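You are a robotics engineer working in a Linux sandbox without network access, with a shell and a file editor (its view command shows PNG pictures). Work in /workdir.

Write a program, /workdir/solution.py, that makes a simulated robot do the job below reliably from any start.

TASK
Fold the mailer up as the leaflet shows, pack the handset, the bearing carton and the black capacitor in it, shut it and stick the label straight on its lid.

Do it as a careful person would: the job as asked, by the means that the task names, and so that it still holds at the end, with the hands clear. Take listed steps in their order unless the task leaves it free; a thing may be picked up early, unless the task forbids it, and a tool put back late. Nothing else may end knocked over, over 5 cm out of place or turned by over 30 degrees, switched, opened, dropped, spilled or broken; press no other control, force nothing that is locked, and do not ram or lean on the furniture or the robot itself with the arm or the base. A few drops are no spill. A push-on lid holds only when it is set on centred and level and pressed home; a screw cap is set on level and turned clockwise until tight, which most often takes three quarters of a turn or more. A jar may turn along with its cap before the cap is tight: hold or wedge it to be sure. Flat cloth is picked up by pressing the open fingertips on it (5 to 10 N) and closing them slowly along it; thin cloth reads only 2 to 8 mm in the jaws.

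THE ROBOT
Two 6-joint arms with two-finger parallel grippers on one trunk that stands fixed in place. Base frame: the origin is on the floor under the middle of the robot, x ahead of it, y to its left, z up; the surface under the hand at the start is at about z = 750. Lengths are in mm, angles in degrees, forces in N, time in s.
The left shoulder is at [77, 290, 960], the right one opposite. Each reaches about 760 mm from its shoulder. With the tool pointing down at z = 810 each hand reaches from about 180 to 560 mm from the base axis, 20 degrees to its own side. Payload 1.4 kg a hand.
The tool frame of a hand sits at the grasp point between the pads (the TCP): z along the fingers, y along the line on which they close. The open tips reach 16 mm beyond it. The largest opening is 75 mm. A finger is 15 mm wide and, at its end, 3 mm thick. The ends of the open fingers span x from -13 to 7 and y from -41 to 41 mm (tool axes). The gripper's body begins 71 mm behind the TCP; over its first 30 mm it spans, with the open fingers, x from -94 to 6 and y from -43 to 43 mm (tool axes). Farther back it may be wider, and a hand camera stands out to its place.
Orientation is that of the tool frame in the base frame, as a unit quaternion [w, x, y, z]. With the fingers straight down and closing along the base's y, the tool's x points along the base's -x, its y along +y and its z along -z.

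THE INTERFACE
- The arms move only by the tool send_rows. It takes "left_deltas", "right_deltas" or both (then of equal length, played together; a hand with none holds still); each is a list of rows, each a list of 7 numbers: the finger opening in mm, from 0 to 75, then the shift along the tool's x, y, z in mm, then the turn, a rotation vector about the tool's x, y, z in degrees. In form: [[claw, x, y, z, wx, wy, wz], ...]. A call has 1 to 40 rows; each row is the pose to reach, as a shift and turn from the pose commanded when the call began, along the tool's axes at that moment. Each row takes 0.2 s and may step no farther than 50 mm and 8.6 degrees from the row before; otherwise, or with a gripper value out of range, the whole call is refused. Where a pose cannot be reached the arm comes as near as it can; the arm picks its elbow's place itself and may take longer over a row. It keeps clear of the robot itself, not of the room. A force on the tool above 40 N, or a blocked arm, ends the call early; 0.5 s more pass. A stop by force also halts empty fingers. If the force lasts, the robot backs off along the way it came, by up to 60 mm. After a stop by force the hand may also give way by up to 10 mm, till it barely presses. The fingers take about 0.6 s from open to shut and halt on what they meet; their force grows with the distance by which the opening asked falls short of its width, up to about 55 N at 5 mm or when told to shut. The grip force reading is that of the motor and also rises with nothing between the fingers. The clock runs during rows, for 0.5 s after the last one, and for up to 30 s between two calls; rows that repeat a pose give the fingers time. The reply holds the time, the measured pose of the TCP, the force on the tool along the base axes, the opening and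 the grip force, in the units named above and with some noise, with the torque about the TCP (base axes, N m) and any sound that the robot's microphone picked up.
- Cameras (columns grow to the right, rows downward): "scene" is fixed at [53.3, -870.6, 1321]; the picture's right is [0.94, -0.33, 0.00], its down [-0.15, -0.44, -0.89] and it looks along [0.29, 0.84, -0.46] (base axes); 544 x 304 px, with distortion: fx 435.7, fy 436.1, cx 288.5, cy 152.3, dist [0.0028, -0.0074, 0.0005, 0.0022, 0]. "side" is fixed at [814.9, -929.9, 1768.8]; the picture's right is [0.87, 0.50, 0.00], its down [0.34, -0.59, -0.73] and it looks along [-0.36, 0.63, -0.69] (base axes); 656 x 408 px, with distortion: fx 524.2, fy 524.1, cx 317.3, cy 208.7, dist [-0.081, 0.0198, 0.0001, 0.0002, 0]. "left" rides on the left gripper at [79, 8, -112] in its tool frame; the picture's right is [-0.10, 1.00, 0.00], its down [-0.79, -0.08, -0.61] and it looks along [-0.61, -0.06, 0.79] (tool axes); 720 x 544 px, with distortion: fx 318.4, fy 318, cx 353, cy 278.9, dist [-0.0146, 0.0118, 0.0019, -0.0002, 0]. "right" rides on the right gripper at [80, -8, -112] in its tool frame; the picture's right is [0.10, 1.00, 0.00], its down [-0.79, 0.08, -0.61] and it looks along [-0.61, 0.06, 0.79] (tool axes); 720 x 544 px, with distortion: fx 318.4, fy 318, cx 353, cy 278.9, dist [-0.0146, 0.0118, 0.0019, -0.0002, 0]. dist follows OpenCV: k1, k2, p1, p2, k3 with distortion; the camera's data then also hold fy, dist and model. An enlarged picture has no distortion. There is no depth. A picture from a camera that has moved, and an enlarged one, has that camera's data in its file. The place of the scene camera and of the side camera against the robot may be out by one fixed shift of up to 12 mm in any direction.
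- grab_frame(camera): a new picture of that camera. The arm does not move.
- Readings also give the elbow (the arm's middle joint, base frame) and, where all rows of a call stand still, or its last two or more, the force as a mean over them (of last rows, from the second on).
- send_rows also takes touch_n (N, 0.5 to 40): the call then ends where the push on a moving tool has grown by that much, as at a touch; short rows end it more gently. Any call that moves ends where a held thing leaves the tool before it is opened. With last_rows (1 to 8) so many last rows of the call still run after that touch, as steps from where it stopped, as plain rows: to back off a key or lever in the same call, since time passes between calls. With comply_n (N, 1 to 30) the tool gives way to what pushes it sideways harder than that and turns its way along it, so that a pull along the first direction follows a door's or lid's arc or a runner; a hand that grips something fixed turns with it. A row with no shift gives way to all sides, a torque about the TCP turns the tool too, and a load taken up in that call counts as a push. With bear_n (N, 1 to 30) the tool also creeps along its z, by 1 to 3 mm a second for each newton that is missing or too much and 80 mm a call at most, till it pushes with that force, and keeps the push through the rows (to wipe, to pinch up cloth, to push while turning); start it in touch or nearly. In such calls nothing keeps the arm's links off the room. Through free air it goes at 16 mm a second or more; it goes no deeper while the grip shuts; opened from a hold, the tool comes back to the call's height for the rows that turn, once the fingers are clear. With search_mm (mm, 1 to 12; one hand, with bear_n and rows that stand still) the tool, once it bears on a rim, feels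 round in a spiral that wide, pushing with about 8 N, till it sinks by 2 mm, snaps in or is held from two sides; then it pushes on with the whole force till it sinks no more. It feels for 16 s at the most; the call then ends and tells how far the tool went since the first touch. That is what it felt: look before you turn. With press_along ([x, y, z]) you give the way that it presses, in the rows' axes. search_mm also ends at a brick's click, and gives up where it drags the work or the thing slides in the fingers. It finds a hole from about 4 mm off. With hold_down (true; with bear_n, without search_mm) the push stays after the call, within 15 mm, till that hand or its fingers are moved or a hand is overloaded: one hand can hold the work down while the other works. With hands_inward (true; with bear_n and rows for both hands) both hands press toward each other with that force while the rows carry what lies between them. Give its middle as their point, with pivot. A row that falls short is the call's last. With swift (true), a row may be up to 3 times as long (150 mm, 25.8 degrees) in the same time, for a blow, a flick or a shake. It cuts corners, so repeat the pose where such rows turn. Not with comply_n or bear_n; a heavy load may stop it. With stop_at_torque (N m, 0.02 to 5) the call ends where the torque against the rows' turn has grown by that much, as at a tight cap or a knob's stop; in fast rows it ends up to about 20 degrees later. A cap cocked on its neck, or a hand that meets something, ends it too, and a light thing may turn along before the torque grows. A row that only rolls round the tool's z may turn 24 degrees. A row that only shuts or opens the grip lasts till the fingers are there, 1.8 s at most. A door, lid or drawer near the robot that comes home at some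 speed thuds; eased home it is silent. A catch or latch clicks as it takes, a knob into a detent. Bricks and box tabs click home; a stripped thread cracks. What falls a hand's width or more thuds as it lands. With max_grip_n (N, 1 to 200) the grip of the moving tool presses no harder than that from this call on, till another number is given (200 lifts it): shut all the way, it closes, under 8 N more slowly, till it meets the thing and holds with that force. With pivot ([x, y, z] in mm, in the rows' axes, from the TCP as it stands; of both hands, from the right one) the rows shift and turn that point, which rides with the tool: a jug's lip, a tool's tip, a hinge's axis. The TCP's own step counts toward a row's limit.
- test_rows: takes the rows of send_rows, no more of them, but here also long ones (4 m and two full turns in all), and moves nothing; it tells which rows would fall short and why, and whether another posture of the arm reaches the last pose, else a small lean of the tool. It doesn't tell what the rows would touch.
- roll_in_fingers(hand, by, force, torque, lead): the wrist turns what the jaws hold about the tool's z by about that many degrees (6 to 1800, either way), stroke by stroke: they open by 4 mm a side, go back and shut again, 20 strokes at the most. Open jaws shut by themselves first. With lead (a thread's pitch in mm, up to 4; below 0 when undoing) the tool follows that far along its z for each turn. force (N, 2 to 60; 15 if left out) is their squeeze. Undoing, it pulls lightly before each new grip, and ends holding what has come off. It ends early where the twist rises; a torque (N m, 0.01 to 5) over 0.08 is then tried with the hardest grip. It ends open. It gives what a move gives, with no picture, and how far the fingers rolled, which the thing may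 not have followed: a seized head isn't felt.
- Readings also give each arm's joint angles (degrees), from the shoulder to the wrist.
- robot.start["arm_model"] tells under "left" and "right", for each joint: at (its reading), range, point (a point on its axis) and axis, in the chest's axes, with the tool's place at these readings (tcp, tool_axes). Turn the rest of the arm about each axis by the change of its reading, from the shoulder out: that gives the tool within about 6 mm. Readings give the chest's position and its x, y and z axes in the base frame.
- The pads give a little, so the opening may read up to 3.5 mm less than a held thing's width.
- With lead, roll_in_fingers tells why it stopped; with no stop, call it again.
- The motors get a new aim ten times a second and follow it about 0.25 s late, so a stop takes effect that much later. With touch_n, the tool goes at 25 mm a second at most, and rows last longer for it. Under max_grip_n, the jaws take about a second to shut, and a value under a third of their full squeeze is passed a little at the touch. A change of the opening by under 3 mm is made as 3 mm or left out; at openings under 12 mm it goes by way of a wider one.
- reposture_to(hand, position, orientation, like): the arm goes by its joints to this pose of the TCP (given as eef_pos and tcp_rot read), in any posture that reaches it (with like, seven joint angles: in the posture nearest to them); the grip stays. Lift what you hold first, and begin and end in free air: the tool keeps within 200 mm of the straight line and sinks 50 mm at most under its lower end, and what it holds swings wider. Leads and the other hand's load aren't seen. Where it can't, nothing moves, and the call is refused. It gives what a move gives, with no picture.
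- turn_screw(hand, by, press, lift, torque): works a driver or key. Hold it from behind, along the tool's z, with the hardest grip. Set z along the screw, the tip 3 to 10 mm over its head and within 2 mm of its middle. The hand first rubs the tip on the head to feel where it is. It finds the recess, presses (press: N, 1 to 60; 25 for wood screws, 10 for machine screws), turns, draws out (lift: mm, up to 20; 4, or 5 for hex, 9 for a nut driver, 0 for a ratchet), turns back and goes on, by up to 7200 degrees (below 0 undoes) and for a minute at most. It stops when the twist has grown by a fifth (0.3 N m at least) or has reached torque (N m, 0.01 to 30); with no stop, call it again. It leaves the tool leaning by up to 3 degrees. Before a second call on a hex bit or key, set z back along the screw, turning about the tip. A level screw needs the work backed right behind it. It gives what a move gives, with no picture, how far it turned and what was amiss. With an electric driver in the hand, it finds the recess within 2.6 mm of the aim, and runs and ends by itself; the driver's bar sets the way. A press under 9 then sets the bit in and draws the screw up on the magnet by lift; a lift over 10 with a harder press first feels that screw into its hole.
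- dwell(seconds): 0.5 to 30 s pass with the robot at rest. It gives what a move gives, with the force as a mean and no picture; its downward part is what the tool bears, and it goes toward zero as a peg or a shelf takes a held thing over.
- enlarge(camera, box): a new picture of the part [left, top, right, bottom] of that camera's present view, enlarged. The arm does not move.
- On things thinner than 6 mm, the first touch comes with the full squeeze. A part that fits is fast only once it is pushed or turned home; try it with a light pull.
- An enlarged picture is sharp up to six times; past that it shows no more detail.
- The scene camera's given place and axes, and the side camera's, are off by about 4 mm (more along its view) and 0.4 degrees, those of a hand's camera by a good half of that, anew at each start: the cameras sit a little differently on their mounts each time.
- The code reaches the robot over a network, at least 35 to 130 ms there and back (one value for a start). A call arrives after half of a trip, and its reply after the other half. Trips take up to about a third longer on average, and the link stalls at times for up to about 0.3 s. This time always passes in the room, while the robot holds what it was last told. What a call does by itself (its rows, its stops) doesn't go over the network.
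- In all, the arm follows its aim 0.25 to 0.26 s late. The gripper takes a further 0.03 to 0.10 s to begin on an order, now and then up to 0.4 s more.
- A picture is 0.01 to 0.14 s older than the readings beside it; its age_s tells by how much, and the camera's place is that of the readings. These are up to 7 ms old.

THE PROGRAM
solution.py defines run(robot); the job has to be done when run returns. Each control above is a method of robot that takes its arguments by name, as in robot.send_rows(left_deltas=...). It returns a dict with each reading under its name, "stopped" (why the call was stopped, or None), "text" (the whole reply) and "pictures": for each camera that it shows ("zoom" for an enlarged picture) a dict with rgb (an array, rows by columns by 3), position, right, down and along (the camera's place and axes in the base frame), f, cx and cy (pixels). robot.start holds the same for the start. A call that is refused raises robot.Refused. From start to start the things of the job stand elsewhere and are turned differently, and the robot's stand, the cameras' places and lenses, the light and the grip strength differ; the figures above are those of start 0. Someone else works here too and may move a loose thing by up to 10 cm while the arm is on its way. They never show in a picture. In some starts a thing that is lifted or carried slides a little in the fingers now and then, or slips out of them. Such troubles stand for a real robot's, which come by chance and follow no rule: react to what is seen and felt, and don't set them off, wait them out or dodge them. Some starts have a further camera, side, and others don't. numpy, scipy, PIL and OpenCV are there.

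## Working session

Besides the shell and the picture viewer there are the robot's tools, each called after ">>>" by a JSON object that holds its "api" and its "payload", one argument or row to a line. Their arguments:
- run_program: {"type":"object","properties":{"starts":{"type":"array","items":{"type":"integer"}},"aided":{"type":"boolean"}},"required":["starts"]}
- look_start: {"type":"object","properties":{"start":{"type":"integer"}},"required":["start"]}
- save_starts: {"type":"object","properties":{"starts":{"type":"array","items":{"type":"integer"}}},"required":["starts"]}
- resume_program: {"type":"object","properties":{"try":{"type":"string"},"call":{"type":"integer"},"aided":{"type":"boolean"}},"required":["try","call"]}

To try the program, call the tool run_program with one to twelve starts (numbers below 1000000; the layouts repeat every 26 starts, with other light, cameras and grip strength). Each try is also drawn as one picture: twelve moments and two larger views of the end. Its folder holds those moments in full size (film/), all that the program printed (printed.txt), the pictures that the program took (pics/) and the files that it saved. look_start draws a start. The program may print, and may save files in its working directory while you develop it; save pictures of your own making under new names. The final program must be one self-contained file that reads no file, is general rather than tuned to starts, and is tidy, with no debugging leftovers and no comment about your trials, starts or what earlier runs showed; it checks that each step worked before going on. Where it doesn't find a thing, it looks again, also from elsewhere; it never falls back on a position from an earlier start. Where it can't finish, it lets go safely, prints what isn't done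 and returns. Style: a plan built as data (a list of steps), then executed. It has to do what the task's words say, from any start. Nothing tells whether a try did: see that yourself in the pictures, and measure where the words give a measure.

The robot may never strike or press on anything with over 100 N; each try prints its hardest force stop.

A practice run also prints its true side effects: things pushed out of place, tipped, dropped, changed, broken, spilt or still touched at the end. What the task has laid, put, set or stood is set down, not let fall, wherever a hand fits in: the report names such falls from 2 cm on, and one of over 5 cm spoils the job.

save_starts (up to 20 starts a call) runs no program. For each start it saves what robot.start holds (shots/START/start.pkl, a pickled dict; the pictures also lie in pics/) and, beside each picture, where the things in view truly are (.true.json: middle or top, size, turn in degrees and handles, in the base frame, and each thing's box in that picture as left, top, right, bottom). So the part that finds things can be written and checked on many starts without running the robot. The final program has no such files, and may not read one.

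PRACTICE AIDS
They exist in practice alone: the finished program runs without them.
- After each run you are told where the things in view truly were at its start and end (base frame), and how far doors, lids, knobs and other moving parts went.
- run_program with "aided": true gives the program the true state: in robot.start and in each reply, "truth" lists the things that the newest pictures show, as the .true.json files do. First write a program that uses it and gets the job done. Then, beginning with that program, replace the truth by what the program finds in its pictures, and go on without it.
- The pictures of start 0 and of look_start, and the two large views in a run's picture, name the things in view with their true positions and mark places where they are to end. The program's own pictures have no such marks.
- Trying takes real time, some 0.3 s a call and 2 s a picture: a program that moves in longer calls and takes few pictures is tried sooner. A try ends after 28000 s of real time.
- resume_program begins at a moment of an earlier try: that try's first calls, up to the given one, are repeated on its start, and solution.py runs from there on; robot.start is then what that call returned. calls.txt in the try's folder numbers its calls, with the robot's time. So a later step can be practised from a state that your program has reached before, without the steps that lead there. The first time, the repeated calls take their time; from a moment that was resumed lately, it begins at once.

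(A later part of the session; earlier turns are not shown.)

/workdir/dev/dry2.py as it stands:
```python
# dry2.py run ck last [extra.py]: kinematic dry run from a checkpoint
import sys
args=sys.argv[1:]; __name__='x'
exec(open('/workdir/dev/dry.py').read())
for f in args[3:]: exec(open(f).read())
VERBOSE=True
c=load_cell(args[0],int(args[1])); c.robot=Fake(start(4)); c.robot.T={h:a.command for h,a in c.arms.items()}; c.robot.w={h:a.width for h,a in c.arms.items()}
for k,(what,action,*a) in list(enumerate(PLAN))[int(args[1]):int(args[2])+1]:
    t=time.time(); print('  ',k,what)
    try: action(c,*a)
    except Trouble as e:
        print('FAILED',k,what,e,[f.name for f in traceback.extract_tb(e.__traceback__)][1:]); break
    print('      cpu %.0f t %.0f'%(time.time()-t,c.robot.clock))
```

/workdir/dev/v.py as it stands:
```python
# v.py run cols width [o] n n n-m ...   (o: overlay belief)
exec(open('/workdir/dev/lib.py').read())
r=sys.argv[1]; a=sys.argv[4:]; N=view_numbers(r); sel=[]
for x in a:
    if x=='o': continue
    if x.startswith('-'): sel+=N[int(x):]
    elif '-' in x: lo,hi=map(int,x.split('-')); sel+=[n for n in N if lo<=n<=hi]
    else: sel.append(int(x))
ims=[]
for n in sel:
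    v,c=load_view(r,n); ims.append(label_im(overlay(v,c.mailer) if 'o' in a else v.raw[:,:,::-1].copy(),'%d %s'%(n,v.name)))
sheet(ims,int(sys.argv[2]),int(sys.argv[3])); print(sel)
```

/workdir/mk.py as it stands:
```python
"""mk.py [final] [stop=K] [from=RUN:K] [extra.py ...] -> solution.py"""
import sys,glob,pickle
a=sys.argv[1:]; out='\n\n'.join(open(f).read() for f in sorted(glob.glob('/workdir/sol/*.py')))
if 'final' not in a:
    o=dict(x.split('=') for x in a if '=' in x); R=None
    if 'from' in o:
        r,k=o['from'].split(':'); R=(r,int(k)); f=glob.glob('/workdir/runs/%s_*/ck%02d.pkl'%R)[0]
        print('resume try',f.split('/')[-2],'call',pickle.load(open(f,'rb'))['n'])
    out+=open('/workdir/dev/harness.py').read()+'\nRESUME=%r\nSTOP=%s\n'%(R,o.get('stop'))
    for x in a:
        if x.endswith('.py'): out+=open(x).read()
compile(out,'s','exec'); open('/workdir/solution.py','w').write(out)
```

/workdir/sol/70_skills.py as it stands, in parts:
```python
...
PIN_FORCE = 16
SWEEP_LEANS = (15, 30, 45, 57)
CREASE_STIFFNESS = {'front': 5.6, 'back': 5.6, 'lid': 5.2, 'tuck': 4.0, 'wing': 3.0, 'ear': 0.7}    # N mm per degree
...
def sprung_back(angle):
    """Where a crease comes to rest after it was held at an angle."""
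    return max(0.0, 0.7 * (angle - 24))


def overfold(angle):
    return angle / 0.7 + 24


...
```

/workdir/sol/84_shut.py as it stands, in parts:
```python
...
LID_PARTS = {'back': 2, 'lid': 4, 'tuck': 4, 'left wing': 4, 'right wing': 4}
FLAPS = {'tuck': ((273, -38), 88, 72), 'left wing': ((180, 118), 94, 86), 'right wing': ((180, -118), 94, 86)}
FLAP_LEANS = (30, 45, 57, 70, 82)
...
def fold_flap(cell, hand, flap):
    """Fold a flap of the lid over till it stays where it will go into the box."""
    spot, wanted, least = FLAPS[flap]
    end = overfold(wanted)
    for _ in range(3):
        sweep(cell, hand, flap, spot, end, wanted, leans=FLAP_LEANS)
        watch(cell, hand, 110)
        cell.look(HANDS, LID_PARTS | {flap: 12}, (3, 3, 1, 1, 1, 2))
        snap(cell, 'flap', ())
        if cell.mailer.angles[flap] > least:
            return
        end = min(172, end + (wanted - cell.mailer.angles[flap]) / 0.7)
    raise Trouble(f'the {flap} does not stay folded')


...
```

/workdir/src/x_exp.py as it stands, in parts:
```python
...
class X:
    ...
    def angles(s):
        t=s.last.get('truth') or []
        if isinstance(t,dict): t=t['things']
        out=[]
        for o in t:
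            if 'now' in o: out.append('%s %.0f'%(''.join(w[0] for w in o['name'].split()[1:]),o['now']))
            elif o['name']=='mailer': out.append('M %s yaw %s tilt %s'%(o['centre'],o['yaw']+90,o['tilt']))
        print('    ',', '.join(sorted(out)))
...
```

```bash
cd /workdir && grep -n "wait(\|hold=\|dwell" exp/*.py sol/80_fold.py | cut -c1-170 | head -30; cut -c1-200 runs/045_start4/printed.txt | head -30; ls runs | tr '\n' ' '
```

```text
exp/e1.py:19:    x.go(gr=0,hold=3)
exp/e12.py:15:        while w>0: x.note(robot.dwell(seconds=min(w,30)),'dwell'); w-=30
exp/e12.py:18:    for i in range(3): x.note(robot.dwell(seconds=30),'dwell'); look(None,'rest')
exp/e21.py:37:    cell.wait(2); lab(cell, 'hang', ('left', 'scene', 'side', 'right'))
exp/e23.py:31:    cell.wait(2)
exp/e5.py:22:    x.note(robot.dwell(seconds=20),'dwell')
exp/e7.py:26:    x.note(robot.dwell(seconds=20),'dwell')
exp/e8.py:29:    x.note(robot.dwell(seconds=20),'dwell')
exp/e9.py:22:    x.note(robot.dwell(seconds=20),'dwell')
sol/80_fold.py:295:    cell.wait(4)
== 28 hold the lid (call 657)
   [672 t661 held] M [424.7  76.6 762.4] yaw 8.9 (true [422.8  76.  767. ] 9 tilt 2) front 86/? back 87/87 LFE 90/? LBE 87/90 LO 90/90 LT 90/82 LI 90/97 RFE 91/? RBE 86/? RO 90/? RT 90/88 RI 88/?
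   [672 ] l tip(m) [ 58.5  67.3 109. ] miss [ 3.9 -2.8  5. ] F [ 0.5  0.5 10.3] w 1.2
   [672 t661 real 29 cpu 0] M [424.7  76.6 762.4] yaw 8.9 (true [422.8  76.  767. ] 9 tilt 2) front 86/? back 87/87 LFE 90/? LBE 87/90 LO 90/90 LT 90/82 LI 90/97 RFE 91/? RBE 86/? RO 90/? RT 90/88 RI 
== 29 fold the tuck in (call 672)
   [686 t675 force 4.9 of 5.8] M [424.7  76.6 762.4] yaw 8.9 (true [423.8  77.  768. ] 10 tilt 3) front 86/? back 87/87 lid 1/6 tuck 147/74 LFE 90/90 LBE 87/? LO 90/90 LT 90/82 LI 90/97 RFE 91/? RBE 8
   [686 ] l tip(m) [ 60.7  66.8 108.8] miss [ 1.6 -2.7  5.2] F [-0.5 -0.1  9.9] w 1.2
   [686 ] r tip(m) [ 60.3 -29.7 175.6] miss [-26.2   0.5 -33.3] F [-2.2 -2.1  5.7] w 0.0
   [694 t685 flap] M [421.2  78.3 762.5] yaw 8.2 (true [421.8  78.  764. ] 8 tilt 1) front 86/? back 87/87 lid 3/2 tuck 70/42 LFE 90/? LBE 87/90 LO 90/90 LT 90/82 LI 90/97 RFE 91/? RBE 86/? RO 90/? RT
   [708 t697 force 0.0 of 6.5] M [421.2  78.3 762.5] yaw 8.2 (true [422.8  78.  764. ] 8 tilt 1) front 86/? back 87/87 lid 3/2 tuck 170/41 LFE 90/? LBE 87/90 LO 90/90 LT 90/82 LI 90/97 RFE 91/? RBE 86
   [708 ] l tip(m) [ 60.   64.  109.7] miss [ 4.4 -1.6  4.8] F [-0.2  0.1  8.9] w 1.2
   [708 ] r tip(m) [ 53.1 -25.2 136.2] miss [-4.6 -0.6 -4.3] F [-0.4 -1.6 -0.2] w 0.0
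   [716 t706 flap] M [423.6  76.1 762.7] yaw 8.5 (true [422.8  78.  764. ] 8 tilt 1) front 86/? back 87/87 tuck 40/41 LFE 90/90 LBE 87/90 LO 90/90 LT 90/82 LI 90/97 RFE 91/? RBE 86/? RO 90/? RT 90/88 
   [730 t718 force 1.9 of 6.6] M [423.6  76.1 762.7] yaw 8.5 (true [424.8  77.  765. ] 10 tilt 1) front 86/? back 87/87 lid 2/3 tuck 172/170 LFE 90/? LBE 87/90 LO 90/90 LT 90/82 LI 90/97 RFE 91/? RBE 
   [730 ] l tip(m) [ 60.5  65.8 109.3] miss [ 2.1 -1.7  5.2] F [ 0.6 -0.3  9.6] w 1.2
   [730 ] r tip(m) [ 54.1 -29.7 135. ] miss [-5.5  3.8 -3.4] F [1.4 3.6 1.3] w 0.0
   [738 t727 flap] M [424.6  76.3 762.7] yaw 9.1 (true [424.8  77.  764. ] 9 tilt 1) front 86/? back 87/87 tuck 101/102 LFE 90/90 LBE 87/90 LO 90/90 LT 90/82 LI 90/97 RFE 91/? RBE 86/? RO 90/? RT 90/?
   [738 t727 real 246 cpu 7] M [424.6  76.3 762.7] yaw 9.1 (true [424.8  77.  764. ] 9 tilt 1) front 86/? back 87/87 tuck 101/102 LFE 90/90 LBE 87/90 LO 90/90 LT 90/82 LI 90/97 RFE 91/? RBE 86/? RO 90
== 30 fold the right wing in (call 738)
   [754 t745 force 0.0 of 4.8] M [424.6  76.3 762.7] yaw 9.1 (true [424.8  77.  764. ] 9 tilt 1) front 86/? back 87/? tuck 101/102 LFE 90/? LBE 87/90 LO 90/? LT 90/82 LI 90/97 RFE 91/? RBE 86/90 RO 90
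   [754 ] l tip(m) [ 58.6  64.6 109.4] miss [ 3.6 -1.   5. ] F [-0.1  0.7  9.8] w 1.2
   [754 ] r tip(m) [ 42.2 -41.8 126. ] miss [-2.6 -0.9 -1.7] F [-0.9  0.1  0.6] w 0.0
   [762 t756 flap] M [425.   76.5 762.8] yaw 9.1 (true [423.8  78.  764. ] 9 tilt 1) front 86/? back 87/87 tuck 101/102 LFE 90/? LBE 87/90 LO 90/90 LT 90/82 LI 90/97 RFE 91/? RBE 86/? RO 90/? RT 90/88
   [762 t756 real 105 cpu 2] M [425.   76.5 762.8] yaw 9.1 (true [423.8  78.  764. ] 9 tilt 1) front 86/? back 87/87 tuck 101/102 LFE 90/? LBE 87/90 LO 90/90 LT 90/82 LI 90/97 RFE 91/? RBE 86/? RO 90/
== 31 let go of the lid (call 762)
   [774 t764 real 18 cpu 1] M [424.9  75.6 762.8] yaw 8.9 (true [423.8  78.  763. ] 9 tilt 0) front 86/? back 88/? tuck 102/? LFE 90/90 LBE 87/? LO 90/90 LT 90/82 LI 90/97 RFE 91/90 RBE 86/? RO 90/90 
== 32 hold the lid (call 774)
   [787 t782 held] M [424.9  75.6 762.8] yaw 8.9 (true [422.8  78.  763. ] 9 tilt 0) front 86/? back 88/87 tuck 102/95 LFE 90/90 LBE 87/? LO 90/90 LT 90/82 LI 90/97 RFE 91/? RBE 86/? RO 90/? RT 90/88 
   [787 ] r tip(m) [ 47.9 -13.5 168.2] miss [ 0.9 -0.4  3.4] F [-1.  -1.6  7.4] w 1.2
   [787 t782 real 31 cpu 1] M [424.9  75.6 762.8] yaw 8.9 (true [422.8  78.  763. ] 9 tilt 0) front 86/? back 88/87 tuck 102/95 LFE 90/90 LBE 87/? LO 90/90 LT 90/82 LI 90/97 RFE 91/? RBE 86/? RO 90/? 
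003_start0 004_start0 005_start0 006_start0 007_start0 007_start4 008_start0 009_start0 010_start0 011_start0 012_start4 013_start4 014_start4 015_start4 016_start4 017_start0 018_start4 019_start4 020_start4 021_start4 022_start4 023_start0 024_start0 025_start0 025_start4 026_start4 027_start4 028_start4 029_start4 030_start4 031_start4 032_start4 033_start4 034_start4 035_start4 036_start4 037_start4 038_start4 039_start4 040_start4 041_start4 042_start4 043_start4 044_start4 045_start4 046_start4 047_start4 048_start4 049_start4 050_start4 051_start4 052_start4 053_start4 054_start4 055_start4 056_start4 057_start4 058_start4 059_start4 060_start4 061_start4 062_start4 063_start4 064_start4 065_start4 066_start4 
```

```bash
cd /workdir && cat exp/e12.py; for r in 014 015 016; do grep -l "rest" runs/${r}_*/printed.txt; done; f=$(grep -l "rest" runs/01[2-9]_*/printed.txt | head -1); cut -c1-170 $f | grep -v TEXT | tail -42
```

```text
def run(robot):
    CAL0.update(CAL4)
    x=X(robot,STATE)
    x.cmd['right']=read_pose(x.r,'right')
    T=x.cmd['right'].copy(); T[2,3]-=30; x.go(right=T,mm=8)
    def look(n=None,tag=''):
        x.zoom('side',(310,90,790),120,n); t=[o for o in x.last['truth'] if 'now' in o and ('left front ear' in o['name'])]
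        print(tag,'t%.0f'%x.r['clock'],[(o['now']) for o in t],end=' | ')
    R=rx(-50)@DOWN; tip=(-1,38,16)
    P=lambda p,R=R,tip=tip: at(p,R,tip)
    arc=lambda a,r=33: P((292,83+r*np.cos(np.radians(a)),767+r*np.sin(np.radians(a))))
    now=70
    for w in (0,5,10,20,30,60,120):
        qgo(x,left=[arc(c) for c in np.arange(now,136,13)],mm=12)
        while w>0: x.note(robot.dwell(seconds=min(w,30)),'dwell'); w-=30
        look(None,'fold')
        qgo(x,left=[arc(c) for c in np.arange(135,56,-13)],mm=12); look(None,'free'); now=57; print()
    for i in range(3): x.note(robot.dwell(seconds=30),'dwell'); look(None,'rest')
```

```bash
cd /workdir && grep -l "fold t" runs/*/printed.txt; for f in $(grep -l "fold t[0-9]" runs/*/printed.txt); do grep -o "\(fold\|free\|rest\) t[0-9]* \[[0-9., -]*\]" $f | tr '\n' ';'; done
```

```text
runs/022_start4/printed.txt
runs/032_start4/printed.txt
runs/036_start4/printed.txt
runs/039_start4/printed.txt
runs/045_start4/printed.txt
fold t29 [122.9];free t32 [64.1];fold t39 [122.4];free t42 [71.2];fold t55 [125.3];free t57 [74.1];fold t80 [125.3];free t82 [74.1];fold t115 [125.6];free t118 [74.3];fold t181 [127.3];free t183 [75.4];fold t308 [130.6];free t311 [77.5];rest t341 [77.5];rest t372 [77.5];rest t403 [77.5];
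```

```bash
cd /workdir && grep -n "overfold(\|sprung_back(" sol/*.py | cut -c1-170; python3 - <<'E'
s=open('sol/70_skills.py').read()
s=s.replace("    return max(0.0, 0.7 * (angle - 24))","    return max(0.0, min(SET_SHARE * angle, angle - 24))")
s=s.replace("    return angle / 0.7 + 24","    return angle / SET_SHARE")
s=s.replace("SWEEP_LEANS = (15","SET_SHARE = 0.59      # so much of a fold stays in the card\nSWEEP_LEANS = (15")
open('sol/70_skills.py','w').write(s)
s=open('sol/84_shut.py').read()
s=s.replace("'tuck': ((273, -38), 88, 72)","'tuck': ((273, -38), 60, 48)").replace("cell.mailer.angles[flap]) / 0.7)","cell.mailer.angles[flap]) / SET_SHARE)")
open('sol/84_shut.py','w').write(s)
E
cat > exp/adrift.py <<'E'
_restore=restore
def restore(cell,d):
    _restore(cell,d); cell.arms['left'].adrift=True
E
python3 dev/dry2.py 044 28 36 2>&1 | cut -c1-250 | tail -30; python3 mk.py from=044:28 stop=35 exp/adrift.py
```

```text
sol/70_skills.py:127:def sprung_back(angle):
sol/70_skills.py:132:def overfold(angle):
sol/70_skills.py:181:    return CREASE_STIFFNESS[crease.split()[-1]] * (angle - max(rest, sprung_back(angle)))
sol/80_fold.py:235:            return back_swing(cell, Mailer(lying(*place), cell.mailer.angles), FIRST_BEND, overfold(92))
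sol/80_fold.py:278:    states, poses = back_swing(cell, cell.mailer, FIRST_BEND, overfold(90))
sol/80_fold.py:306:    states = stages(cell.mailer, 'front', overfold(87))
sol/80_fold.py:309:    sweep(cell, 'right', 'front', (-98, -50), overfold(87), 87)
sol/80_fold.py:347:    sweep(cell, side, ear, spot, overfold(88), 88, yielding={'back': least} if wall == 'back' else {})
sol/84_shut.py:34:    end = overfold(wanted)
   28 hold the lid
     l h-79 l70 s175 r15 m19 | h-79 l70 s175 r9 m13 | h-79 l70 s175 r30 m13
      cpu 0 t 14
   29 fold the tuck in
     r h99 l57 s30 r23 m18 | h99 l57 s30 r15 m28 | h99 l57 s30 r25 m32 | h99 l57 s30 r29 m33 | h99 l57 s30 r30 m34 | h99 l57 s30 r27 m35 | h99 l57 s30 r28 m35 | h99 l57 s30 r28 m35 | h99 l57 s30 r27 m35
      cpu 2 t 33
   30 fold the right wing in
     r h99 l70 s0 r24 m17 | h99 l70 s0 r14 m18 | h99 l70 s0 r30 m18 | h99 l70 s0 r30 m18 | h69 l82 s-0 r30 m30 | h69 l82 s-0 r30 m28 | h69 l82 s-0 r30 m26 | h69 l82 s-0 r29 m26 | h69 l82 s-0 r30 m25 | h69 l82 s-0 r28 m26 | h69 l82 s-0 r21 m27 | h69 l
      cpu 3 t 52
   31 let go of the lid
      cpu 0 t 60
   32 hold the lid
     r h62 l74 s70 r19 m35 | h62 l74 s70 r15 m44 | h62 l74 s70 r17 m44
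      cpu 0 t 70
   33 fold the left wing in
     l h-81 l70 s-0 r24 m14 | h-81 l70 s-0 r14 m19 | h-81 l70 s-0 r30 m19 | h-81 l70 s-0 r30 m19 | h-81 l70 s-0 r29 m19 | h-81 l70 s-0 r30 m19 | h-81 l70 s-30 r28 m15 | h-81 l70 s-30 r28 m20 | h-81 l70 s-30 r18 m21 | h-51 l70 s-60 r22 m13 | h-51 l70 
      cpu 3 t 93
   34 let go of the lid
      cpu 0 t 100
   35 lower the lid
     l h-81 l30 s0 r30 m39 | h-78 l30 s-4 r30 m46 | h-68 l31 s-15 r30 m58 | h-51 l35 s-36 r26 m42 | h-44 l39 s-44 r30 m40 | h-44 l39 s-44 r27 m38 | h-44 l39 s-44 r23 m36 | h-44 l39 s-44 r20 m35 | h-46 l38 s-41 r18 m34 | h-59 l33 s-26 r23 m40 | h-71 l
     r h69 l70 s60 r20 m11 | h69 l70 s60 r9 m14 | h69 l70 s60 r10 m15
      cpu 1 t 115
   36 shut the lid
     l h-44 l39 s-44 r30 m40 | h-44 l39 s-44 r27 m38 | h-44 l39 s-44 r23 m36 | h-44 l39 s-44 r20 m35 | h-46 l38 s-41 r18 m34 | h-59 l33 s-26 r23 m40 | h-71 l31 s-11 r26 m46
      cpu 0 t 135
resume try 044_start4 call 657
```

>>> {"api": "resume_program", "payload": {
  "try": "044_start4",
  "call": 657,
  "aided": true
}}

```text
start 4: the program ran to its end; ended at 752 s after 108 calls; force stops 0; side effects: none; picture: runs/067_start4/film.png
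truly, at the start (base frame, mm): mailer middle [437.0, 10.0, 763.0], turned -90.0 degrees; handset middle [420.0, 396.0, 770.0], turned -44.0 degrees; mailer inside top [441.0, 10.0, 764.0], turned -90.0 degrees; bearing carton middle [320.0, 214.0, 770.0], turned 106.0 degrees; black capacitor middle [486.0, 304.0, 771.0], turned -36.0 degrees; label middle [477.0, -310.0, 837.0], turned -90.0 degrees; mailer right front ear middle [352.0, -98.0, 763.0], turned to -0.0 degrees (shut 90.0, open 0.0); mailer front wall middle [350.0, 10.0, 763.0], turned to 0.0 degrees (shut 90.0, open 0.0); mailer left front ear middle [352.0, 118.0, 763.0], turned to -0.0 degrees (shut 90.0, open 0.0); mailer left inner wall middle [437.0, 193.0, 763.0], turned to -0.0 degrees (shut 90.0, open 0.0); mailer left wall top middle [437.0, 160.0, 763.0], turned to -0.0 degrees (shut 90.0, open 0.0); mailer left outer wall middle [437.0, 127.0, 763.0], turned to 0.0 degrees (shut 90.0, open 0.0); mailer right outer wall middle [437.0, -107.0, 763.0], turned to 0.0 degrees (shut 90.0, open 0.0); mailer right wall top middle [437.0, -140.0, 763.0], turned to -0.0 degrees (shut 90.0, open 0.0); mailer right inner wall middle [437.0, -173.0, 763.0], turned to -0.0 degrees (shut 90.0, open 0.0); mailer left back ear middle [522.0, 118.0, 763.0], turned to 0.0 degrees (shut 90.0, open 0.0)
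truly, at the end (base frame, mm): mailer middle [430.0, 79.0, 763.0], turned -81.0 degrees; handset middle [437.0, 78.0, 772.0], turned -84.0 degrees; mailer inside top [434.0, 79.0, 764.0], turned -81.0 degrees; bearing carton middle [415.0, 34.0, 772.0], turned 92.0 degrees; black capacitor middle [445.0, 117.0, 773.0], turned 10.0 degrees; label middle [477.0, -310.0, 837.0], turned -90.0 degrees; mailer left lid wing middle [467.0, 187.0, 881.0], turned to -0.3 degrees (shut 90.0, open 0.0); mailer right lid wing middle [473.0, 10.0, 880.0], turned to 96.5 degrees (shut 90.0, open 0.0); mailer left wall top middle [416.0, 161.0, 825.0], turned to 81.9 degrees (shut 90.0, open 0.0); mailer right wall top middle [443.0, -4.0, 825.0], turned to 87.7 degrees (shut 90.0, open 0.0); mailer tuck flap middle [454.0, 83.0, 927.0], turned to 103.0 degrees (shut 90.0, open 0.0); mailer right front ear middle [411.0, -9.0, 794.0], turned to 89.5 degrees (shut 90.0, open 0.0); mailer left front ear middle [384.0, 156.0, 794.0], turned to 89.5 degrees (shut 90.0, open 0.0); mailer left outer wall middle [416.0, 163.0, 794.0], turned to 89.6 degrees (shut 90.0, open 0.0); mailer left inner wall middle [417.0, 158.0, 795.0], turned to 97.3 degrees (shut 90.0, open 0.0); mailer right outer wall middle [444.0, -6.0, 794.0], turned to 89.6 degrees (shut 90.0, open 0.0)
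truly, parts that move: mailer right front ear turns from 90 (shut) to 0 (open) degrees: -0 at the start, -0 to 89.5 on the way, 89.5 at the end; mailer front wall turns from 90 (shut) to 0 (open) degrees: 0 at the start, 0 to 87 on the way, 87 at the end; mailer left front ear turns from 90 (shut) to 0 (open) degrees: -0 at the start, -0 to 89.5 on the way, 89.5 at the end; mailer left inner wall turns from 90 (shut) to 0 (open) degrees: -0 at the start, -0 to 97.4 on the way, 97.3 at the end; mailer left wall top turns from 90 (shut) to 0 (open) degrees: -0 at the start, -0 to 81.9 on the way, 81.9 at the end; mailer left outer wall turns from 90 (shut) to 0 (open) degrees: 0 at the start, 0 to 89.6 on the way, 89.6 at the end; mailer right outer wall turns from 90 (shut) to 0 (open) degrees: 0 at the start, 0 to 89.6 on the way, 89.6 at the end; mailer right wall top turns from 90 (shut) to 0 (open) degrees: -0 at the start, -0 to 87.8 on the way, 87.7 at the end
miss [3.9 0.2 7.6] F [-3.5  0.2  9.3] w 1.2
   [692 ] r tip(m) [ 36.1 -40.  177.4] miss [-30.2  -2.9 -10.2] F [1.2 0.6 5.1] w 0.0
   [701 t687 flap] M [423.7  76.9 761.7] yaw 8.8 (true [422.8  77.  763. ] 9 tilt 0) front 86/87 back 89/89 lid 7/6 tuck 16/17
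   [708 half 0.4] r tip(m) [ 12.  -38.5 172.9] miss [-9.7 -1.  -3.3] F [2.6 2.4 2.7] w 0.0
   [716 t700 force 2.7 of 6.3] M [423.7  76.9 761.7] yaw 8.8 (true [424.8  76.  763. ] 10 tilt 0) front 86/? back 89/89 lid 7/5 tuck 172/172
   [716 ] l tip(m) [ 53.8  61.1 111.2] miss [1.4 0.3 7.3] F [-0.5 -1.5  7.9] w 1.2
   [716 ] r tip(m) [ 45.4 -43.3 132.5] miss [-6.   4.4 -5.1] F [-2.6 -2.  -0.8] w 0.0
   [725 t712 flap] M [424.6  76.  761.5] yaw 9.3 (true [424.8  76.  763. ] 9 tilt 0) front 86/? back 88/89 lid 6/4 tuck 102/103 LW 3/-0
   [725 t712 real 239 cpu 6] M [424.6  76.  761.5] yaw 9.3 (true [424.8  76.  763. ] 9 tilt 0) front 86/? back 88/89 lid 6/4 tuck 102/103 LW 3/-0
== 30 fold the right wing in (call 725)
   [732 half -0.7] r tip(m) [ 15.4 -94.  120.5] miss [ 2.2 -2.   0.6] F [ 4.9 -0.5 -0.5] w 0.0
   [740 t729 force 1.3 of 4.8] M [424.6  76.  761.5] yaw 9.3 (true [424.8  76.  763. ] 9 tilt 0) front 86/? back 88/? lid 6/5 tuck 102/103 LW 3/-0 RW 159/163
   [740 ] l tip(m) [ 53.1  61.7 111.5] miss [1.7 0.3 7.3] F [-0.2  0.   7.9] w 1.2
   [740 ] r tip(m) [ 36.7 -43.8 123.4] miss [-4.   1.2 -1.1] F [-1.  -1.4  2.8] w 0.0
   [749 t740 flap] M [424.1  76.4 761.1] yaw 9.1 (true [424.8  76.  763. ] 9 tilt 0) front 86/? back 89/89 lid 4/5 tuck 103/103 RW 98/96
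   [749 t740 real 137 cpu 3] M [424.1  76.4 761.1] yaw 9.1 (true [424.8  76.  763. ] 9 tilt 0) front 86/? back 89/89 lid 4/5 tuck 103/103 RW 98/96
== 31 let go of the lid (call 749)
   [761 t750 real 23 cpu 1] M [423.3  75.8 761.2] yaw 9.2 (true [423.8  77.  763. ] 9 tilt 0) front 86/? back 90/? lid 4/? tuck 103/103 RW 98/96
== 32 hold the lid (call 761)
FAILED Trouble('the right hand has no room for its work')
           ~~~~~~~~~~~^^^^^^^^^^^^^^^^^^^^^^^^^^^^^^^^^^^^^^^^^^^^^^^^^^^^^^^^^^^^^^^^^^^^^^^^^^^^^^^^^^^^^^^^^^^^^^^^^^^^^^^^^^^
    return cell.choose(hand, range(len(options)), place, scenes, [opening] * first + [5] * (len(states) - first),
                       np.array(change), np.array([abs(bend - cell.mailer.angles[panel]) / 20 for _, _, bend in options]))
  File "solution.py", line 937, in choose

   [765 t750 fail] M [423.3  75.8 761.2] yaw 9.2 (true [423.8  77.  763. ] 9 tilt 0) front 86/? back 90/? lid 4/? tuck 103/103 RW 98/96
```

```bash
cd /workdir && cat sol/80_fold.py
```

```text
# ---------------------------------------------------------------------------- lifting the blank off the board

OVERHANG = 35
SEESAW_TILT = 17
FIRST_BEND = 64
PIN_LEAVES = 125
WING_SPOT = (186, 120)


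def overhang(cell, floor):
    """How far the front wall's right corner stands out over the board's edge."""
    return cell.edge - apply(floor, (-118, -83, 0))[0]


def ready_to_tip(cell, floor):
    return abs(overhang(cell, floor) - OVERHANG) < 8 and -24 < yaw_of(floor) < 3


@lru_cache(maxsize=None)
def blank_rim():
    """Points on the flat blank's outline that a fingertip can stand beside, and the outward directions."""
    points, outward = (np.vstack(part) for part in zip(*map(panel_edges, PANELS)))
    covered = lambda spots: np.any([inside(panel[3], spots) for panel in PANELS.values()], axis=0)
    along = np.cross(UP, outward)
    rim = ~covered(points + 4 * outward)
    free = rim.copy()
    for sideways in (-14, 0, 14):
        free &= covered(points - 3 * outward + sideways * along)
        for out in (5, 18, 30):
            free &= ~covered(points + out * outward + sideways * along)
    return points[rim], points[free], outward[free]


def slide_room(cell, floor, pivot, angle):
    """How near the blank comes to anything else while it turns about a pivot."""
    things = [apply(T, block_cloud((-l / 2, l / 2), (-w / 2, w / 2), (0, 0), 15))
              for name, T in cell.items.items() for l, w, _ in [ITEMS[name][0]]]
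    things = np.vstack(things + [apply(cell.label, block_cloud(*FEEDER[:2], (0, 0), 15))])[:, :2]
    rooms = []
    for part in np.linspace(0, angle, int(abs(angle) / 6) + 2)[1:]:
        moved = about(pivot, rz(part)) @ floor
        rim = apply(moved, blank_rim()[0][::2])[:, :2]
        rooms += [np.linalg.norm(rim[:, None] - things, axis=2).min(), cell.edge + BOARD_DEPTH + 25 - rim[:, 0].max(),
                  rim[:, 0].min() - cell.edge + 90]
    return min(rooms)


def turns_that_ready(cell, floor):
    """Turns about a point of the blank that leave it ready to be tipped: (cost, pivot, angle)."""
    spots = [(0, 198), (0, 160), (0, 110), (0, 50), (0, -50), (0, -110), (0, -160), (0, -198), (-90, 105), (-90, 0),
             (87, 105), (87, 0), (87, -105), (185, 105), (185, 0), (185, -105)]
    turns = []
    for pivot in apply(floor, np.c_[spots, np.full(len(spots), CARD / 2)]):
        angles = np.arange(-20, 0, 0.25) - yaw_of(floor)
        misses = np.array([abs(overhang(cell, about(pivot, rz(a)) @ floor) - OVERHANG) for a in angles])
        if misses.min() < 2 and pivot[0] > cell.edge + 25:
            angle = angles[misses.argmin()]
            room = slide_room(cell, floor, pivot, angle)
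            end = about(pivot, rz(angle)) @ floor
            cost = max(0, 25 - room) ** 2 / 10 + 0.5 * abs(yaw_of(end) + 10) + 0.05 * abs(end[1, 3]) + 0.1 * abs(angle)
            turns.append((cost, pivot, angle))
    return sorted(turns, key=lambda turn_: turn_[0])


def turns_toward_ready(cell):
    """The turns to try next, best first; where one will not do, the first of two."""
    floor = cell.mailer.floor
    turns = turns_that_ready(cell, floor)
    if turns and turns[0][0] < 25:
        return turns
    for spot, yaw in product(product((-30, 30, 87, 150), (-60, 0, 60)), (-35, -20, 0, 12)):
        pivot, angle = apply(floor, (*spot, CARD / 2)), yaw - yaw_of(floor)
        second = turns_that_ready(cell, about(pivot, rz(angle)) @ floor) if abs(angle) > 4 else []
        if second:
            cost = max(0, 25 - slide_room(cell, floor, pivot, angle)) ** 2 / 10 + 0.1 * abs(angle)
            turns.append((8 + cost + second[0][0], pivot, angle))
    return sorted(turns, key=lambda turn_: turn_[0])


def plan_turn(cell, pivot, angle):
    """Which hand pushes the blank's edge to turn it, its poses, and the ways that it pushes."""
    _, points, outward = blank_rim()
    points, outward = apply(cell.mailer.floor, points), outward @ cell.mailer.floor[:3, :3].T
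    ways = np.sign(angle) * np.cross(UP, points - pivot)
    levers = np.linalg.norm(ways, axis=1)
    square = -(ways * outward).sum(1) / levers
    motions = [about(pivot, rz(a)) for a in np.linspace(0, angle, int(abs(angle) / 12) + 2)]
    for i in np.argsort(-square ** 4 * np.minimum(levers, 300))[:40:3]:
        spots = [apply(motion, (*points[i, :2], BOARD_Z)) for motion in motions]
        pushes = [-motion[:3, :3] @ outward[i] for motion in motions]
        if square[i] < 0.8 or min(spot[0] for spot in spots) < cell.edge + 20:
            continue
        hand = 'left' if np.mean(spots, axis=0)[1] > pivot[1] else 'right'

        def place(rotation, k):
            j = max(0, k - 2)
            T = standing(spots[j], rotation)
            T = pose(-pushes[j] * (((apply(T, FINGER_ENDS) - spots[j]) @ pushes[j]).max() + 9 * (k < 2))) @ T
            return raised(T, 25 * (k == 0)) if abs(rotation[:, 2] @ pushes[j]) < 0.4 else None

        rotations = leaning(cell, (0, 15, 30))
        scenes = [cell.obstacles(hand, without=('other hand',))] * (len(spots) + 2)
        try:
            poses = cell.choose(hand, rotations, place, scenes, change=swivel_costs(rotations),
                                penalties=np.array([10 * (1 + R[2, 2]) for R in rotations]))
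        except Trouble:
            continue
        return hand, poses[1:], pushes, pin_pose(cell, OTHER[hand], [pivot], without=('other hand',))
    raise Trouble('no edge of the blank can be pushed')


def look_at_flat_blank(cell, hand, doubt=(15, 15, 0.3, 0.2, 0.2, 5)):
    cell.travel(hand, cell.vantage(hand, cell.mailer.point('floor', 0, 40 * SIGN[hand]), 300))
    cell.look([hand], floor_doubt=doubt)


def slide_to_edge(cell):
    """Turn the blank about a fingertip until its right front corner stands out over the board's edge."""
    for _ in range(6):
        if ready_to_tip(cell, cell.mailer.floor):
            return
        for _, pivot, angle in turns_toward_ready(cell)[:12]:
            try:
                hand, poses, pushes, pin = plan_turn(cell, pivot, angle)
                break
            except Trouble:
                continue
        else:
            break
        come_down(cell, OTHER[hand], pin, 7)
        come_down(cell, hand, poses[0], 4)
        force = 3.0
        cell.glide(hand, poses[1:], force * np.array(pushes) - 4 * UP, 50)
        for _ in range(2):
            force = float(np.clip(force + 0.8 * cell.push_force(hand, pushes[-1]), 1, 10))
            cell.glide(hand, poses[-1:], force * pushes[-1] - 4 * UP, 50)
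        lift_off(cell, hand)
        lift_off(cell, OTHER[hand])
        cell.mailer = cell.mailer.moved(about(pivot, rz(angle)))
        park(cell, OTHER[hand])
        look_at_flat_blank(cell, hand)
    raise Trouble('the blank cannot be slid to the edge of the board')


def tipped(cell, tilt):
    return cell.mailer.moved(about((cell.edge, 0, BOARD_Z), ry(-tilt)))


def tip_blank(cell):
    """Press the overhanging corner down, so that the lid rises off the board."""
    spot = (-108, -72, CARD / 2)
    flat, high = cell.mailer, tipped(cell, SEESAW_TILT)
    T = pin_pose(cell, 'right', [flat.point('front', *spot)], [high], leans=(0, 12, 24, 34), without=('other hand',))
    cell.travel('left', cell.vantage('left', high.point('lid', 130, 60), 280, heading=-70, lean=40, mailer=tipped(cell, 30)))
    come_down(cell, 'right', T, 1)
    lowered = pose(high.point('front', *spot) - flat.point('front', *spot)) @ T
    push_through(cell, 'right', [lowered], [-4 * UP], speed=20)
    cell.mailer = high
    cell.look(['left'], floor_doubt=(8, 8, 10, 2, 7, 3))


def laid_flat(cell):
    """The tipped blank with its floor back on the board."""
    normal = cell.mailer.floor[:3, 2]
    back = about((cell.edge, cell.mailer.floor[1, 3], BOARD_Z), turn(np.degrees(np.cross(normal, UP))))
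    floor = back @ cell.mailer.floor
    return Mailer(lying(*floor[:2, 3], yaw_of(floor)), cell.mailer.angles)


def hinged(flat, angle):
    """The blank swung up about its front crease."""
    return Mailer(flat.floor @ about(PANELS['front'][1], ry(-angle)), flat.angles | {'front': angle})


def take_wing(cell):
    """Take the raised blank by its left wing."""
    flat = laid_flat(cell)
    states = [cell.mailer, hinged(flat, 30), hinged(flat, FIRST_BEND)]
    grip = pinch_poses(cell, 'left', 'left wing', WING_SPOT, states, range(-100, -39, 5), [27], [-1], 75, ('other hand',))[1]
    pinch(cell, 'left', grip, 75)
    cell.mailer = cell.mailer.folded({'left wing': 27})
    lift_off(cell, 'right')


def bend_front_wall(cell):
    """Hold the front wall down and swing the rest up, so that the wall will stand off the board."""
    flat, follow = laid_flat(cell), holding(cell, 'left', 'left wing')
    states = [hinged(flat, angle) for angle in spaced(16, FIRST_BEND, 12)]
    poses = [follow(state) for state in states]
    cell.glide('left', poses[:1])
    cell.mailer = states[0]
    spots = [flat.point('front', -68, y, CARD / 2) for y in (45, 25)]
    come_down(cell, 'right', pin_pose(cell, 'right', spots, states, beside=swept_by(cell, 'left', poses)), PIN_FORCE + 2)
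    cell.glide('left', poses[1:], [2.5 * state.floor[:3, 2] for state in states[1:]], wait=3)
    cell.glide('left', poses[:0:-1], ZERO, 90)
    lift_off(cell, 'right')
    cell.mailer = states[1]


def carry(cell, hand, panel, wish, suits=lambda place: True, lift=35):
    """Carry the mailer by a held panel to the free place that is nearest to a wish (x, y, yaw) and suits."""
    arm, start, follow = cell.arms[hand], cell.mailer, holding(cell, hand, panel)
    here = (*start.floor[:2, 3], start.yaw())
    moved = lambda place: start.moved(lying(*place) @ inv(lying(*here)))
    things = cKDTree(cell.obstacles(hand, without=('other hand', *PANELS)))
    cloud = apply(inv(lying(*here)), thinned(np.vstack([start.cloud(), Mailer(lying(*here), start.angles).cloud()]), 10))
    room = lambda floor: things.query(apply(floor, cloud), distance_upper_bound=30)[0].min()
    places = [here] + [place for place in product(wish[0] + np.arange(-45, 46, 15), here[1] + np.arange(-120, 121, 15),
                                                  wish[2] + np.arange(-12, 13, 6)) if place[0] > cell.edge + 75]
    costs = [abs(np.subtract(place, wish)) @ (1, 0.4, 1) + 3 * max(0, 30 - room(lying(*place))) + 20 * (place != here)
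             for place in places]
    for _, place in sorted(zip(costs, places))[:60]:
        floors = [raised(blend(lying(*here), lying(*place), t), lift) for t in np.linspace(0, 1, 6)] + [lying(*place)]
        poses = [follow(start.moved(floor @ inv(lying(*here)))) for floor in floors] if place != here else []
        if all(joint_margin(arm.readings_for(T)) > 4 and room(floor) > 12 for T, floor in zip(poses, floors)) and suits(place):
            if poses:
                cell.glide(hand, poses, ZERO, 80)
            cell.mailer = moved(place)
            return
    raise Trouble('there is no good place for the mailer')


def back_swing(cell, mailer, start, end, opening=0):
    """The states in which the back wall is folded over, and the poses of the hand that holds the wing."""
    states = stages(mailer.folded({'back': start}), 'back', PIN_LEAVES, 16)
    states += stages(states[-1], 'back', end, 10)[1:]
    return states, pinch_poses(cell, 'left', 'left wing', WING_SPOT, states, range(-135, -104, 10), range(-30, 41, 10),
                               [-1], opening, ('other hand',))


def carry_blank(cell):
    """Carry the blank to where both hands have room to work on it."""
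    def suits(place):
        try:
            return back_swing(cell, Mailer(lying(*place), cell.mailer.angles), FIRST_BEND, overfold(92))
        except Trouble:
            return False

    watch(cell, 'right')
    carry(cell, 'left', 'left wing', (425, 0, 0), suits)
    watch(cell, 'right')
    cell.look(['right'], {'front': 5, 'back': 3, 'lid': 3}, (8, 8, 8, 3, 3, 3))


def floor_points(cell, *spots):
    return [cell.mailer.point('floor', x, y, CARD / 2) for x, y in spots]


def pin_under_lid(cell):
    states = stages(cell.mailer.folded({'back': 70}), 'back', PIN_LEAVES, 10)
    points = floor_points(cell, (5, -50), (0, -68), (-10, -60), (-20, -60))
    return pin_pose(cell, 'right', points, states, (35, 43, 51), (-0.5, -1, 1))


def bend_back_wall(cell):
    """Press the floor down and swing the wing up as far as this grip allows."""
    high, follow = cell.mailer, holding(cell, 'left', 'left wing')
    front = high.point('floor', -56, 0)
    flat = Mailer(lying(*front[:2], high.yaw()) @ pose((56, 0, 0)), high.angles)
    lowering = [Mailer(blend(high.floor, flat.floor, t), flat.angles | {'back': 32 * t}) for t in (0.33, 0.67, 1)]
    cell.mailer = lowering[-1]
    T = pin_under_lid(cell)
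    cell.mailer = high
    presses = [pose(apply(state.floor @ inv(flat.floor), apply(T, TIP)) - apply(T, TIP)) @ T for state in (high, *lowering)]
    cell.travel('right', raised(presses[0], 25), 0)
    cell.glide('right', presses[:1])
    cell.drive({'right': cell.path_through('right', presses[1:], -8 * UP),
                'left': cell.path_through('left', [follow(state) for state in lowering])}, 40)
    cell.glide('right', [T], -PIN_FORCE * UP)
    states = stages(lowering[-1], 'back', FIRST_BEND, 12)[1:]
    cell.glide('left', [follow(state) for state in states], [3.4 * state.poses['lid'][:3, 2] for state in states])
    cell.mailer = states[-1]
    snap(cell, 'swung', ('side',)); tipinfo(cell, 'left'); tipinfo(cell, 'right')


def raise_back_wall(cell):
    """Shift the grip and fold the lid far over the floor; the finger that holds the floor leaves on the way."""
    states, poses = back_swing(cell, cell.mailer, FIRST_BEND, overfold(90))
    cell.grip('left', 14)
    cell.glide('left', poses[:1], 3 * states[0].poses['lid'][:3, 2])
    cell.grip('left', 0, PINCH_FORCE + 10, 1.2)
    snap(cell, 'regrasped', ('side',)); tipinfo(cell, 'left'); tipinfo(cell, 'right')
    pinned = sum(state.angles['back'] <= PIN_LEAVES for state in states)
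    forces = [3.8 * state.poses['lid'][:3, 2] - 2 * UP for state in states]
    cell.glide('left', poses[1:pinned], forces[1:pinned])
    cell.mailer = states[pinned - 1]
    snap(cell, 'pin leaves', ('side',)); tipinfo(cell, 'left'); tipinfo(cell, 'right')
    T = cell.arms['right'].target()
    cell.glide('right', [T, backed(raised(T, 8), 110)], ZERO, 90)
    cell.mailer = states[-1]
    watch(cell, 'right')
    snap(cell, 'unpinned')
    cell.glide('left', poses[pinned:], -5 * UP, wait=1)
    snap(cell, 'over', ('scene', 'side', 'right')); tipinfo(cell, 'left')
    cell.wait(4)
    rest = sum(state.angles['back'] < 86 for state in states)
    cell.glide('left', poses[rest:][::-1], ZERO)
    cell.mailer = states[rest].folded({'left wing': 0})
    let_go(cell, 'left')
    cell.mailer = cell.mailer.folded({'back': 88})
    watch(cell, 'left')
    cell.look(HANDS, {'back': 10, 'lid': 6, 'left wing': 12})


def raise_front_wall(cell):
    states = stages(cell.mailer, 'front', overfold(87))
    T = pin_pose(cell, 'left', floor_points(cell, (26, 35)), states, (14, 20, 26, 34), (0, 1, 1))
    come_down(cell, 'left', T, PIN_FORCE + 2)
    sweep(cell, 'right', 'front', (-98, -50), overfold(87), 87)
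    lift_off(cell, 'left')
    watch(cell, 'right')
    watch(cell, 'left')
    cell.look(HANDS, {'front': 10, 'back': 3, 'left front ear': 10, 'right front ear': 10})


def hold_box(cell, hand):
    """Pinch the front wall on the hand's own side and press the box onto the board."""
    s = SIGN[hand]
    states = [cell.mailer, tilted(cell.mailer, OTHER[hand], CURL[0][0])]
    grip = pinch_poses(cell, hand, 'front', (-102, 32 * s), states, -s * np.arange(25, 51, 5), [89], opening=30)[1]
    pinch(cell, hand, grip)
    cell.glide(hand, [grip], -PIN_FORCE * UP)
    cell.mailer = cell.mailer.folded({'front': 89})
    cell.look([hand], {'front': 3})


def release_box(cell, hand):
    cell.glide(hand, [cell.arms[hand].target()], ZERO)
    let_go(cell, hand)
    watch(cell, hand)
    cell.look(HANDS, {'front': 3, 'back': 3, 'lid': 3})


def shift_box(cell):
    """Draw the box away from the label's feeder, so that the right hand gets under its flap."""
    cell.glide('left', [cell.arms['left'].target()], ZERO)
    carry(cell, 'left', 'front', (425, max(0, cell.label[1, 3] + 390), 0), lift=4)
    cell.glide('left', [cell.arms['left'].target()], -PIN_FORCE * UP)
    watch(cell, 'right')
    cell.look(HANDS, {'front': 3, 'back': 3, 'lid': 3})


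def fold_ear(cell, side, wall):
    ear = f'{side} {wall} ear'
    spot = (69 if wall == 'back' else -73, 120 * SIDES[side])
    least = 83 if cell.mailer.angles[f'{OTHER[side]} inner'] > 45 else 77
    sweep(cell, side, ear, spot, overfold(88), 88, yielding={'back': least} if wall == 'back' else {})
    watch(cell, side)
    cell.look(HANDS, {ear: 12, 'back': 3, 'front': 2})


def square_back_wall(cell, side):
    """A folded wall gives easily backward; push it upright again by the lid's wing."""
    wing = f'{side} wing'
    states = stages(cell.mailer, 'back', 95, 10)
    forces = [1.2 * state.poses[wing][:3, 2] for state in states]
    poses = sweep_poses(cell, side, wing, (180, 100 * SIDES[side]), states, forces, (45, 57, 70))
    cell.travel(side, poses[0], 0)
    cell.glide(side, poses[1:3])
    cell.glide(side, poses[3:], forces[1:], 40, wait=0.6)
    cell.mailer = states[-1]
    snap(cell, 'squared'); tipinfo(cell, side)
    cell.glide(side, poses[-2::-1], ZERO)
    cell.mailer = cell.mailer.folded({'back': 86})
    watch(cell, side)
    cell.look(HANDS, {'back': 6, 'lid': 5, wing: 8})


CURL = ((11, 0, 0), (7, 9, 7), (3, 18, 13), (0, 28, 20), (0, 45, 28), (0, 62, 34), (0, 78, 38), (0, 90, 42))
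ROLL = ((42, 52, 14), (70, 54, 14), (92, 54, 14), (112, 48, 12), (135, 38, 7), (157, 22, 0))


def tilted(mailer, side, angle):
    """The box with one side raised."""
    s = SIDES[side]
    return Mailer(mailer.floor @ about((0, -87 * s, 0), rx(s * angle)), mailer.angles)


def curled(mailer, side, outer, inner):
    return mailer.folded({f'{side} outer': outer, f'{side} top': inner / 2, f'{side} inner': inner / 2})


def roll_poses(cell, side):
    """How the jaws straddle a raised wall while one finger rolls its inner wall over; the last pose squeezes it."""
    s, box = SIDES[side], cell.mailer
    states = [curled(box, side, 90, inner) for inner, _, _ in ROLL] + [curled(box, side, 90, 180)]
    handled = tuple(f'{side} {part}' for part in ('outer', 'top', 'inner', 'front ear', 'back ear'))

    def place(lean, k):
        R = box.floor[:3, :3] @ rx(-s * ROLL[k][2] if k < len(ROLL) else 0) @ aim(0, lean, 0)
        if k == len(ROLL):
            return standing(box.point('floor', 0, 83.5 * s, 22), R)
        touch = standing(states[k].point(f'{side} inner', 0, 191 * s, -CARD / 2), R, -states[k].poses[f'{side} inner'][:3, 2])
        return touch @ pose((0, s * ROLL[k][1] / 2, 0))

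    return states, cell.choose(side, range(8, 37, 4), place, [cell.obstacles(side, state, handled) for state in states],
                               [opening for _, opening, _ in ROLL] + [10], forces=ZERO)


def seat_tabs(cell, hand, T):
    """Squeeze the rolled wall shut and slide the fingers down it till both tabs click into the floor."""
    wanted = cell.clicks + 2
    for squeeze in (7, 10, 7, 12):
        cell.arms[hand].opening = 0
        insist(cell, hand, T, ZERO, 20, wait=1.2, max_grip_n=15)
        snap(cell, 'squeezed', (OTHER[hand],)); tipinfo(cell, hand)
        insist(cell, hand, raised(T, -14), -1.8 * squeeze * UP, 15, wait=0.6, max_grip_n=squeeze)
        snap(cell, 'slid', (OTHER[hand],)); tipinfo(cell, hand)
        cell.glide(hand, [cell.arms[hand].tool()], ZERO)
        if cell.clicks >= wanted:
            return
        cell.grip(hand, 16)
        cell.glide(hand, [raised(T, 4)])
    raise Trouble('the tabs do not click into the floor')


def roll_side(cell, side):
    """Tilt the box to get a finger under the flap, curl the flap in over the ears and squeeze it home."""
    holder, s, box, panel = OTHER[side], SIDES[side], cell.mailer, f'{side} inner'
    follow, inward = holding(cell, holder, 'front', True), -s * box.floor[:3, 1]
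    resistance = lambda states: np.array([state.poses[panel][:3, 2] * (1 + state.angles[panel] / 14) for state in states])
    rolled, rolls = roll_poses(cell, side)
    states = [tilted(curled(box, side, outer, inner), side, tilt) for tilt, outer, inner in CURL]
    lowered, forces = sum(tilt > 0 for tilt, _, _ in CURL), resistance(states)
    cell.glide(holder, [follow(box), follow(states[0])], ZERO)
    cell.settle(holder)
    cell.mailer = states[0].folded({f'{holder} outer': max(CURL[0][0] / 2, box.angles[f'{holder} outer'])})
    cell.look(HANDS, {'front': 3}, (3, 3, 4, 4, 4, 2))
    poses = sweep_poses(cell, side, panel, (0, 191 * s), states, forces, ending=rolls[0][:3, :3])
    cell.travel(side, poses[0], 0)
    cell.glide(side, poses[1:3])
    cell.drive({side: cell.path_through(side, poses[3:lowered + 3], forces[1:lowered + 1]),
                holder: cell.path_through(holder, [follow(state) for state in states[1:lowered + 1]])}, 40)
    cell.glide(holder, [follow(box)], -PIN_FORCE * UP)
    cell.glide(side, poses[lowered + 3:], forces[lowered + 1:])
    drift = pose((cell.arms[holder].tip() - apply(follow(box), TIP)) * (1, 1, 0))
    cell.mailer = states[-1].moved(drift)
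    cell.look([holder], {f'{side} top': 8, panel: 8}, (3, 3, 0.3, 0.2, 0.2, 2))
    drift = cell.mailer.floor @ inv(box.floor)
    snap(cell, 'upright', ()); tipinfo(cell, side)
    forces = resistance(rolled) + 2.5 * inward
    cell.arms[side].opening = 13
    for k, (inner, opening, _) in enumerate(ROLL):
        insist(cell, side, drift @ rolls[k], forces[k] if inner < 120 else -3 * UP, 40, opening=opening)
    cell.glide(holder, [cell.arms[holder].tool()], -2 * UP)
    cell.mailer = rolled[-1].moved(drift)
    seat_tabs(cell, side, drift @ rolls[-1])
    let_go(cell, side, 30, 75)
    watch(cell, side)
    cell.look(HANDS, {f'{side} outer': 3, f'{side} inner': 8, 'back': 2, 'lid': 3})
```

```bash
cd /workdir && head -9 runs/067_start4/printed.txt | cut -c1-260; python3 dev/v.py 067 3 600 672-700
```

```text
== 28 hold the lid (call 657)
   [677 t663 real 44 cpu 1] M [424.5  77.7 762.3] yaw 9.2 (true [423.8  77.  763. ] 9 tilt 0) front 86/? back 88/88 lid 6/5
== 29 fold the tuck in (call 677)
   [684 half 1.3] r tip(m) [ 27.9 -38.2 205.1] miss [-9.4 -1.3 -1.8] F [5.3 0.8 2.7] w 0.0
   [692 t677 force 7.5 of 4.0] M [424.5  77.7 762.3] yaw 9.2 (true [422.8  77.  763. ] 9 tilt 0) front 86/? back 88/88 lid 6/8 tuck 102/35
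   [692 ] l tip(m) [ 51.4  60.7 110.1] miss [3.9 0.2 7.6] F [-3.5  0.2  9.3] w 1.2
   [692 ] r tip(m) [ 36.1 -40.  177.4] miss [-30.2  -2.9 -10.2] F [1.2 0.6 5.1] w 0.0
   [701 t687 flap] M [423.7  76.9 761.7] yaw 8.8 (true [422.8  77.  763. ] 9 tilt 0) front 86/87 back 89/89 lid 7/6 tuck 16/17
   [708 half 0.4] r tip(m) [ 12.  -38.5 172.9] miss [-9.7 -1.  -3.3] F [2.6 2.4 2.7] w 0.0
[674, 675, 676, 677, 691, 692, 698, 699, 700]
```

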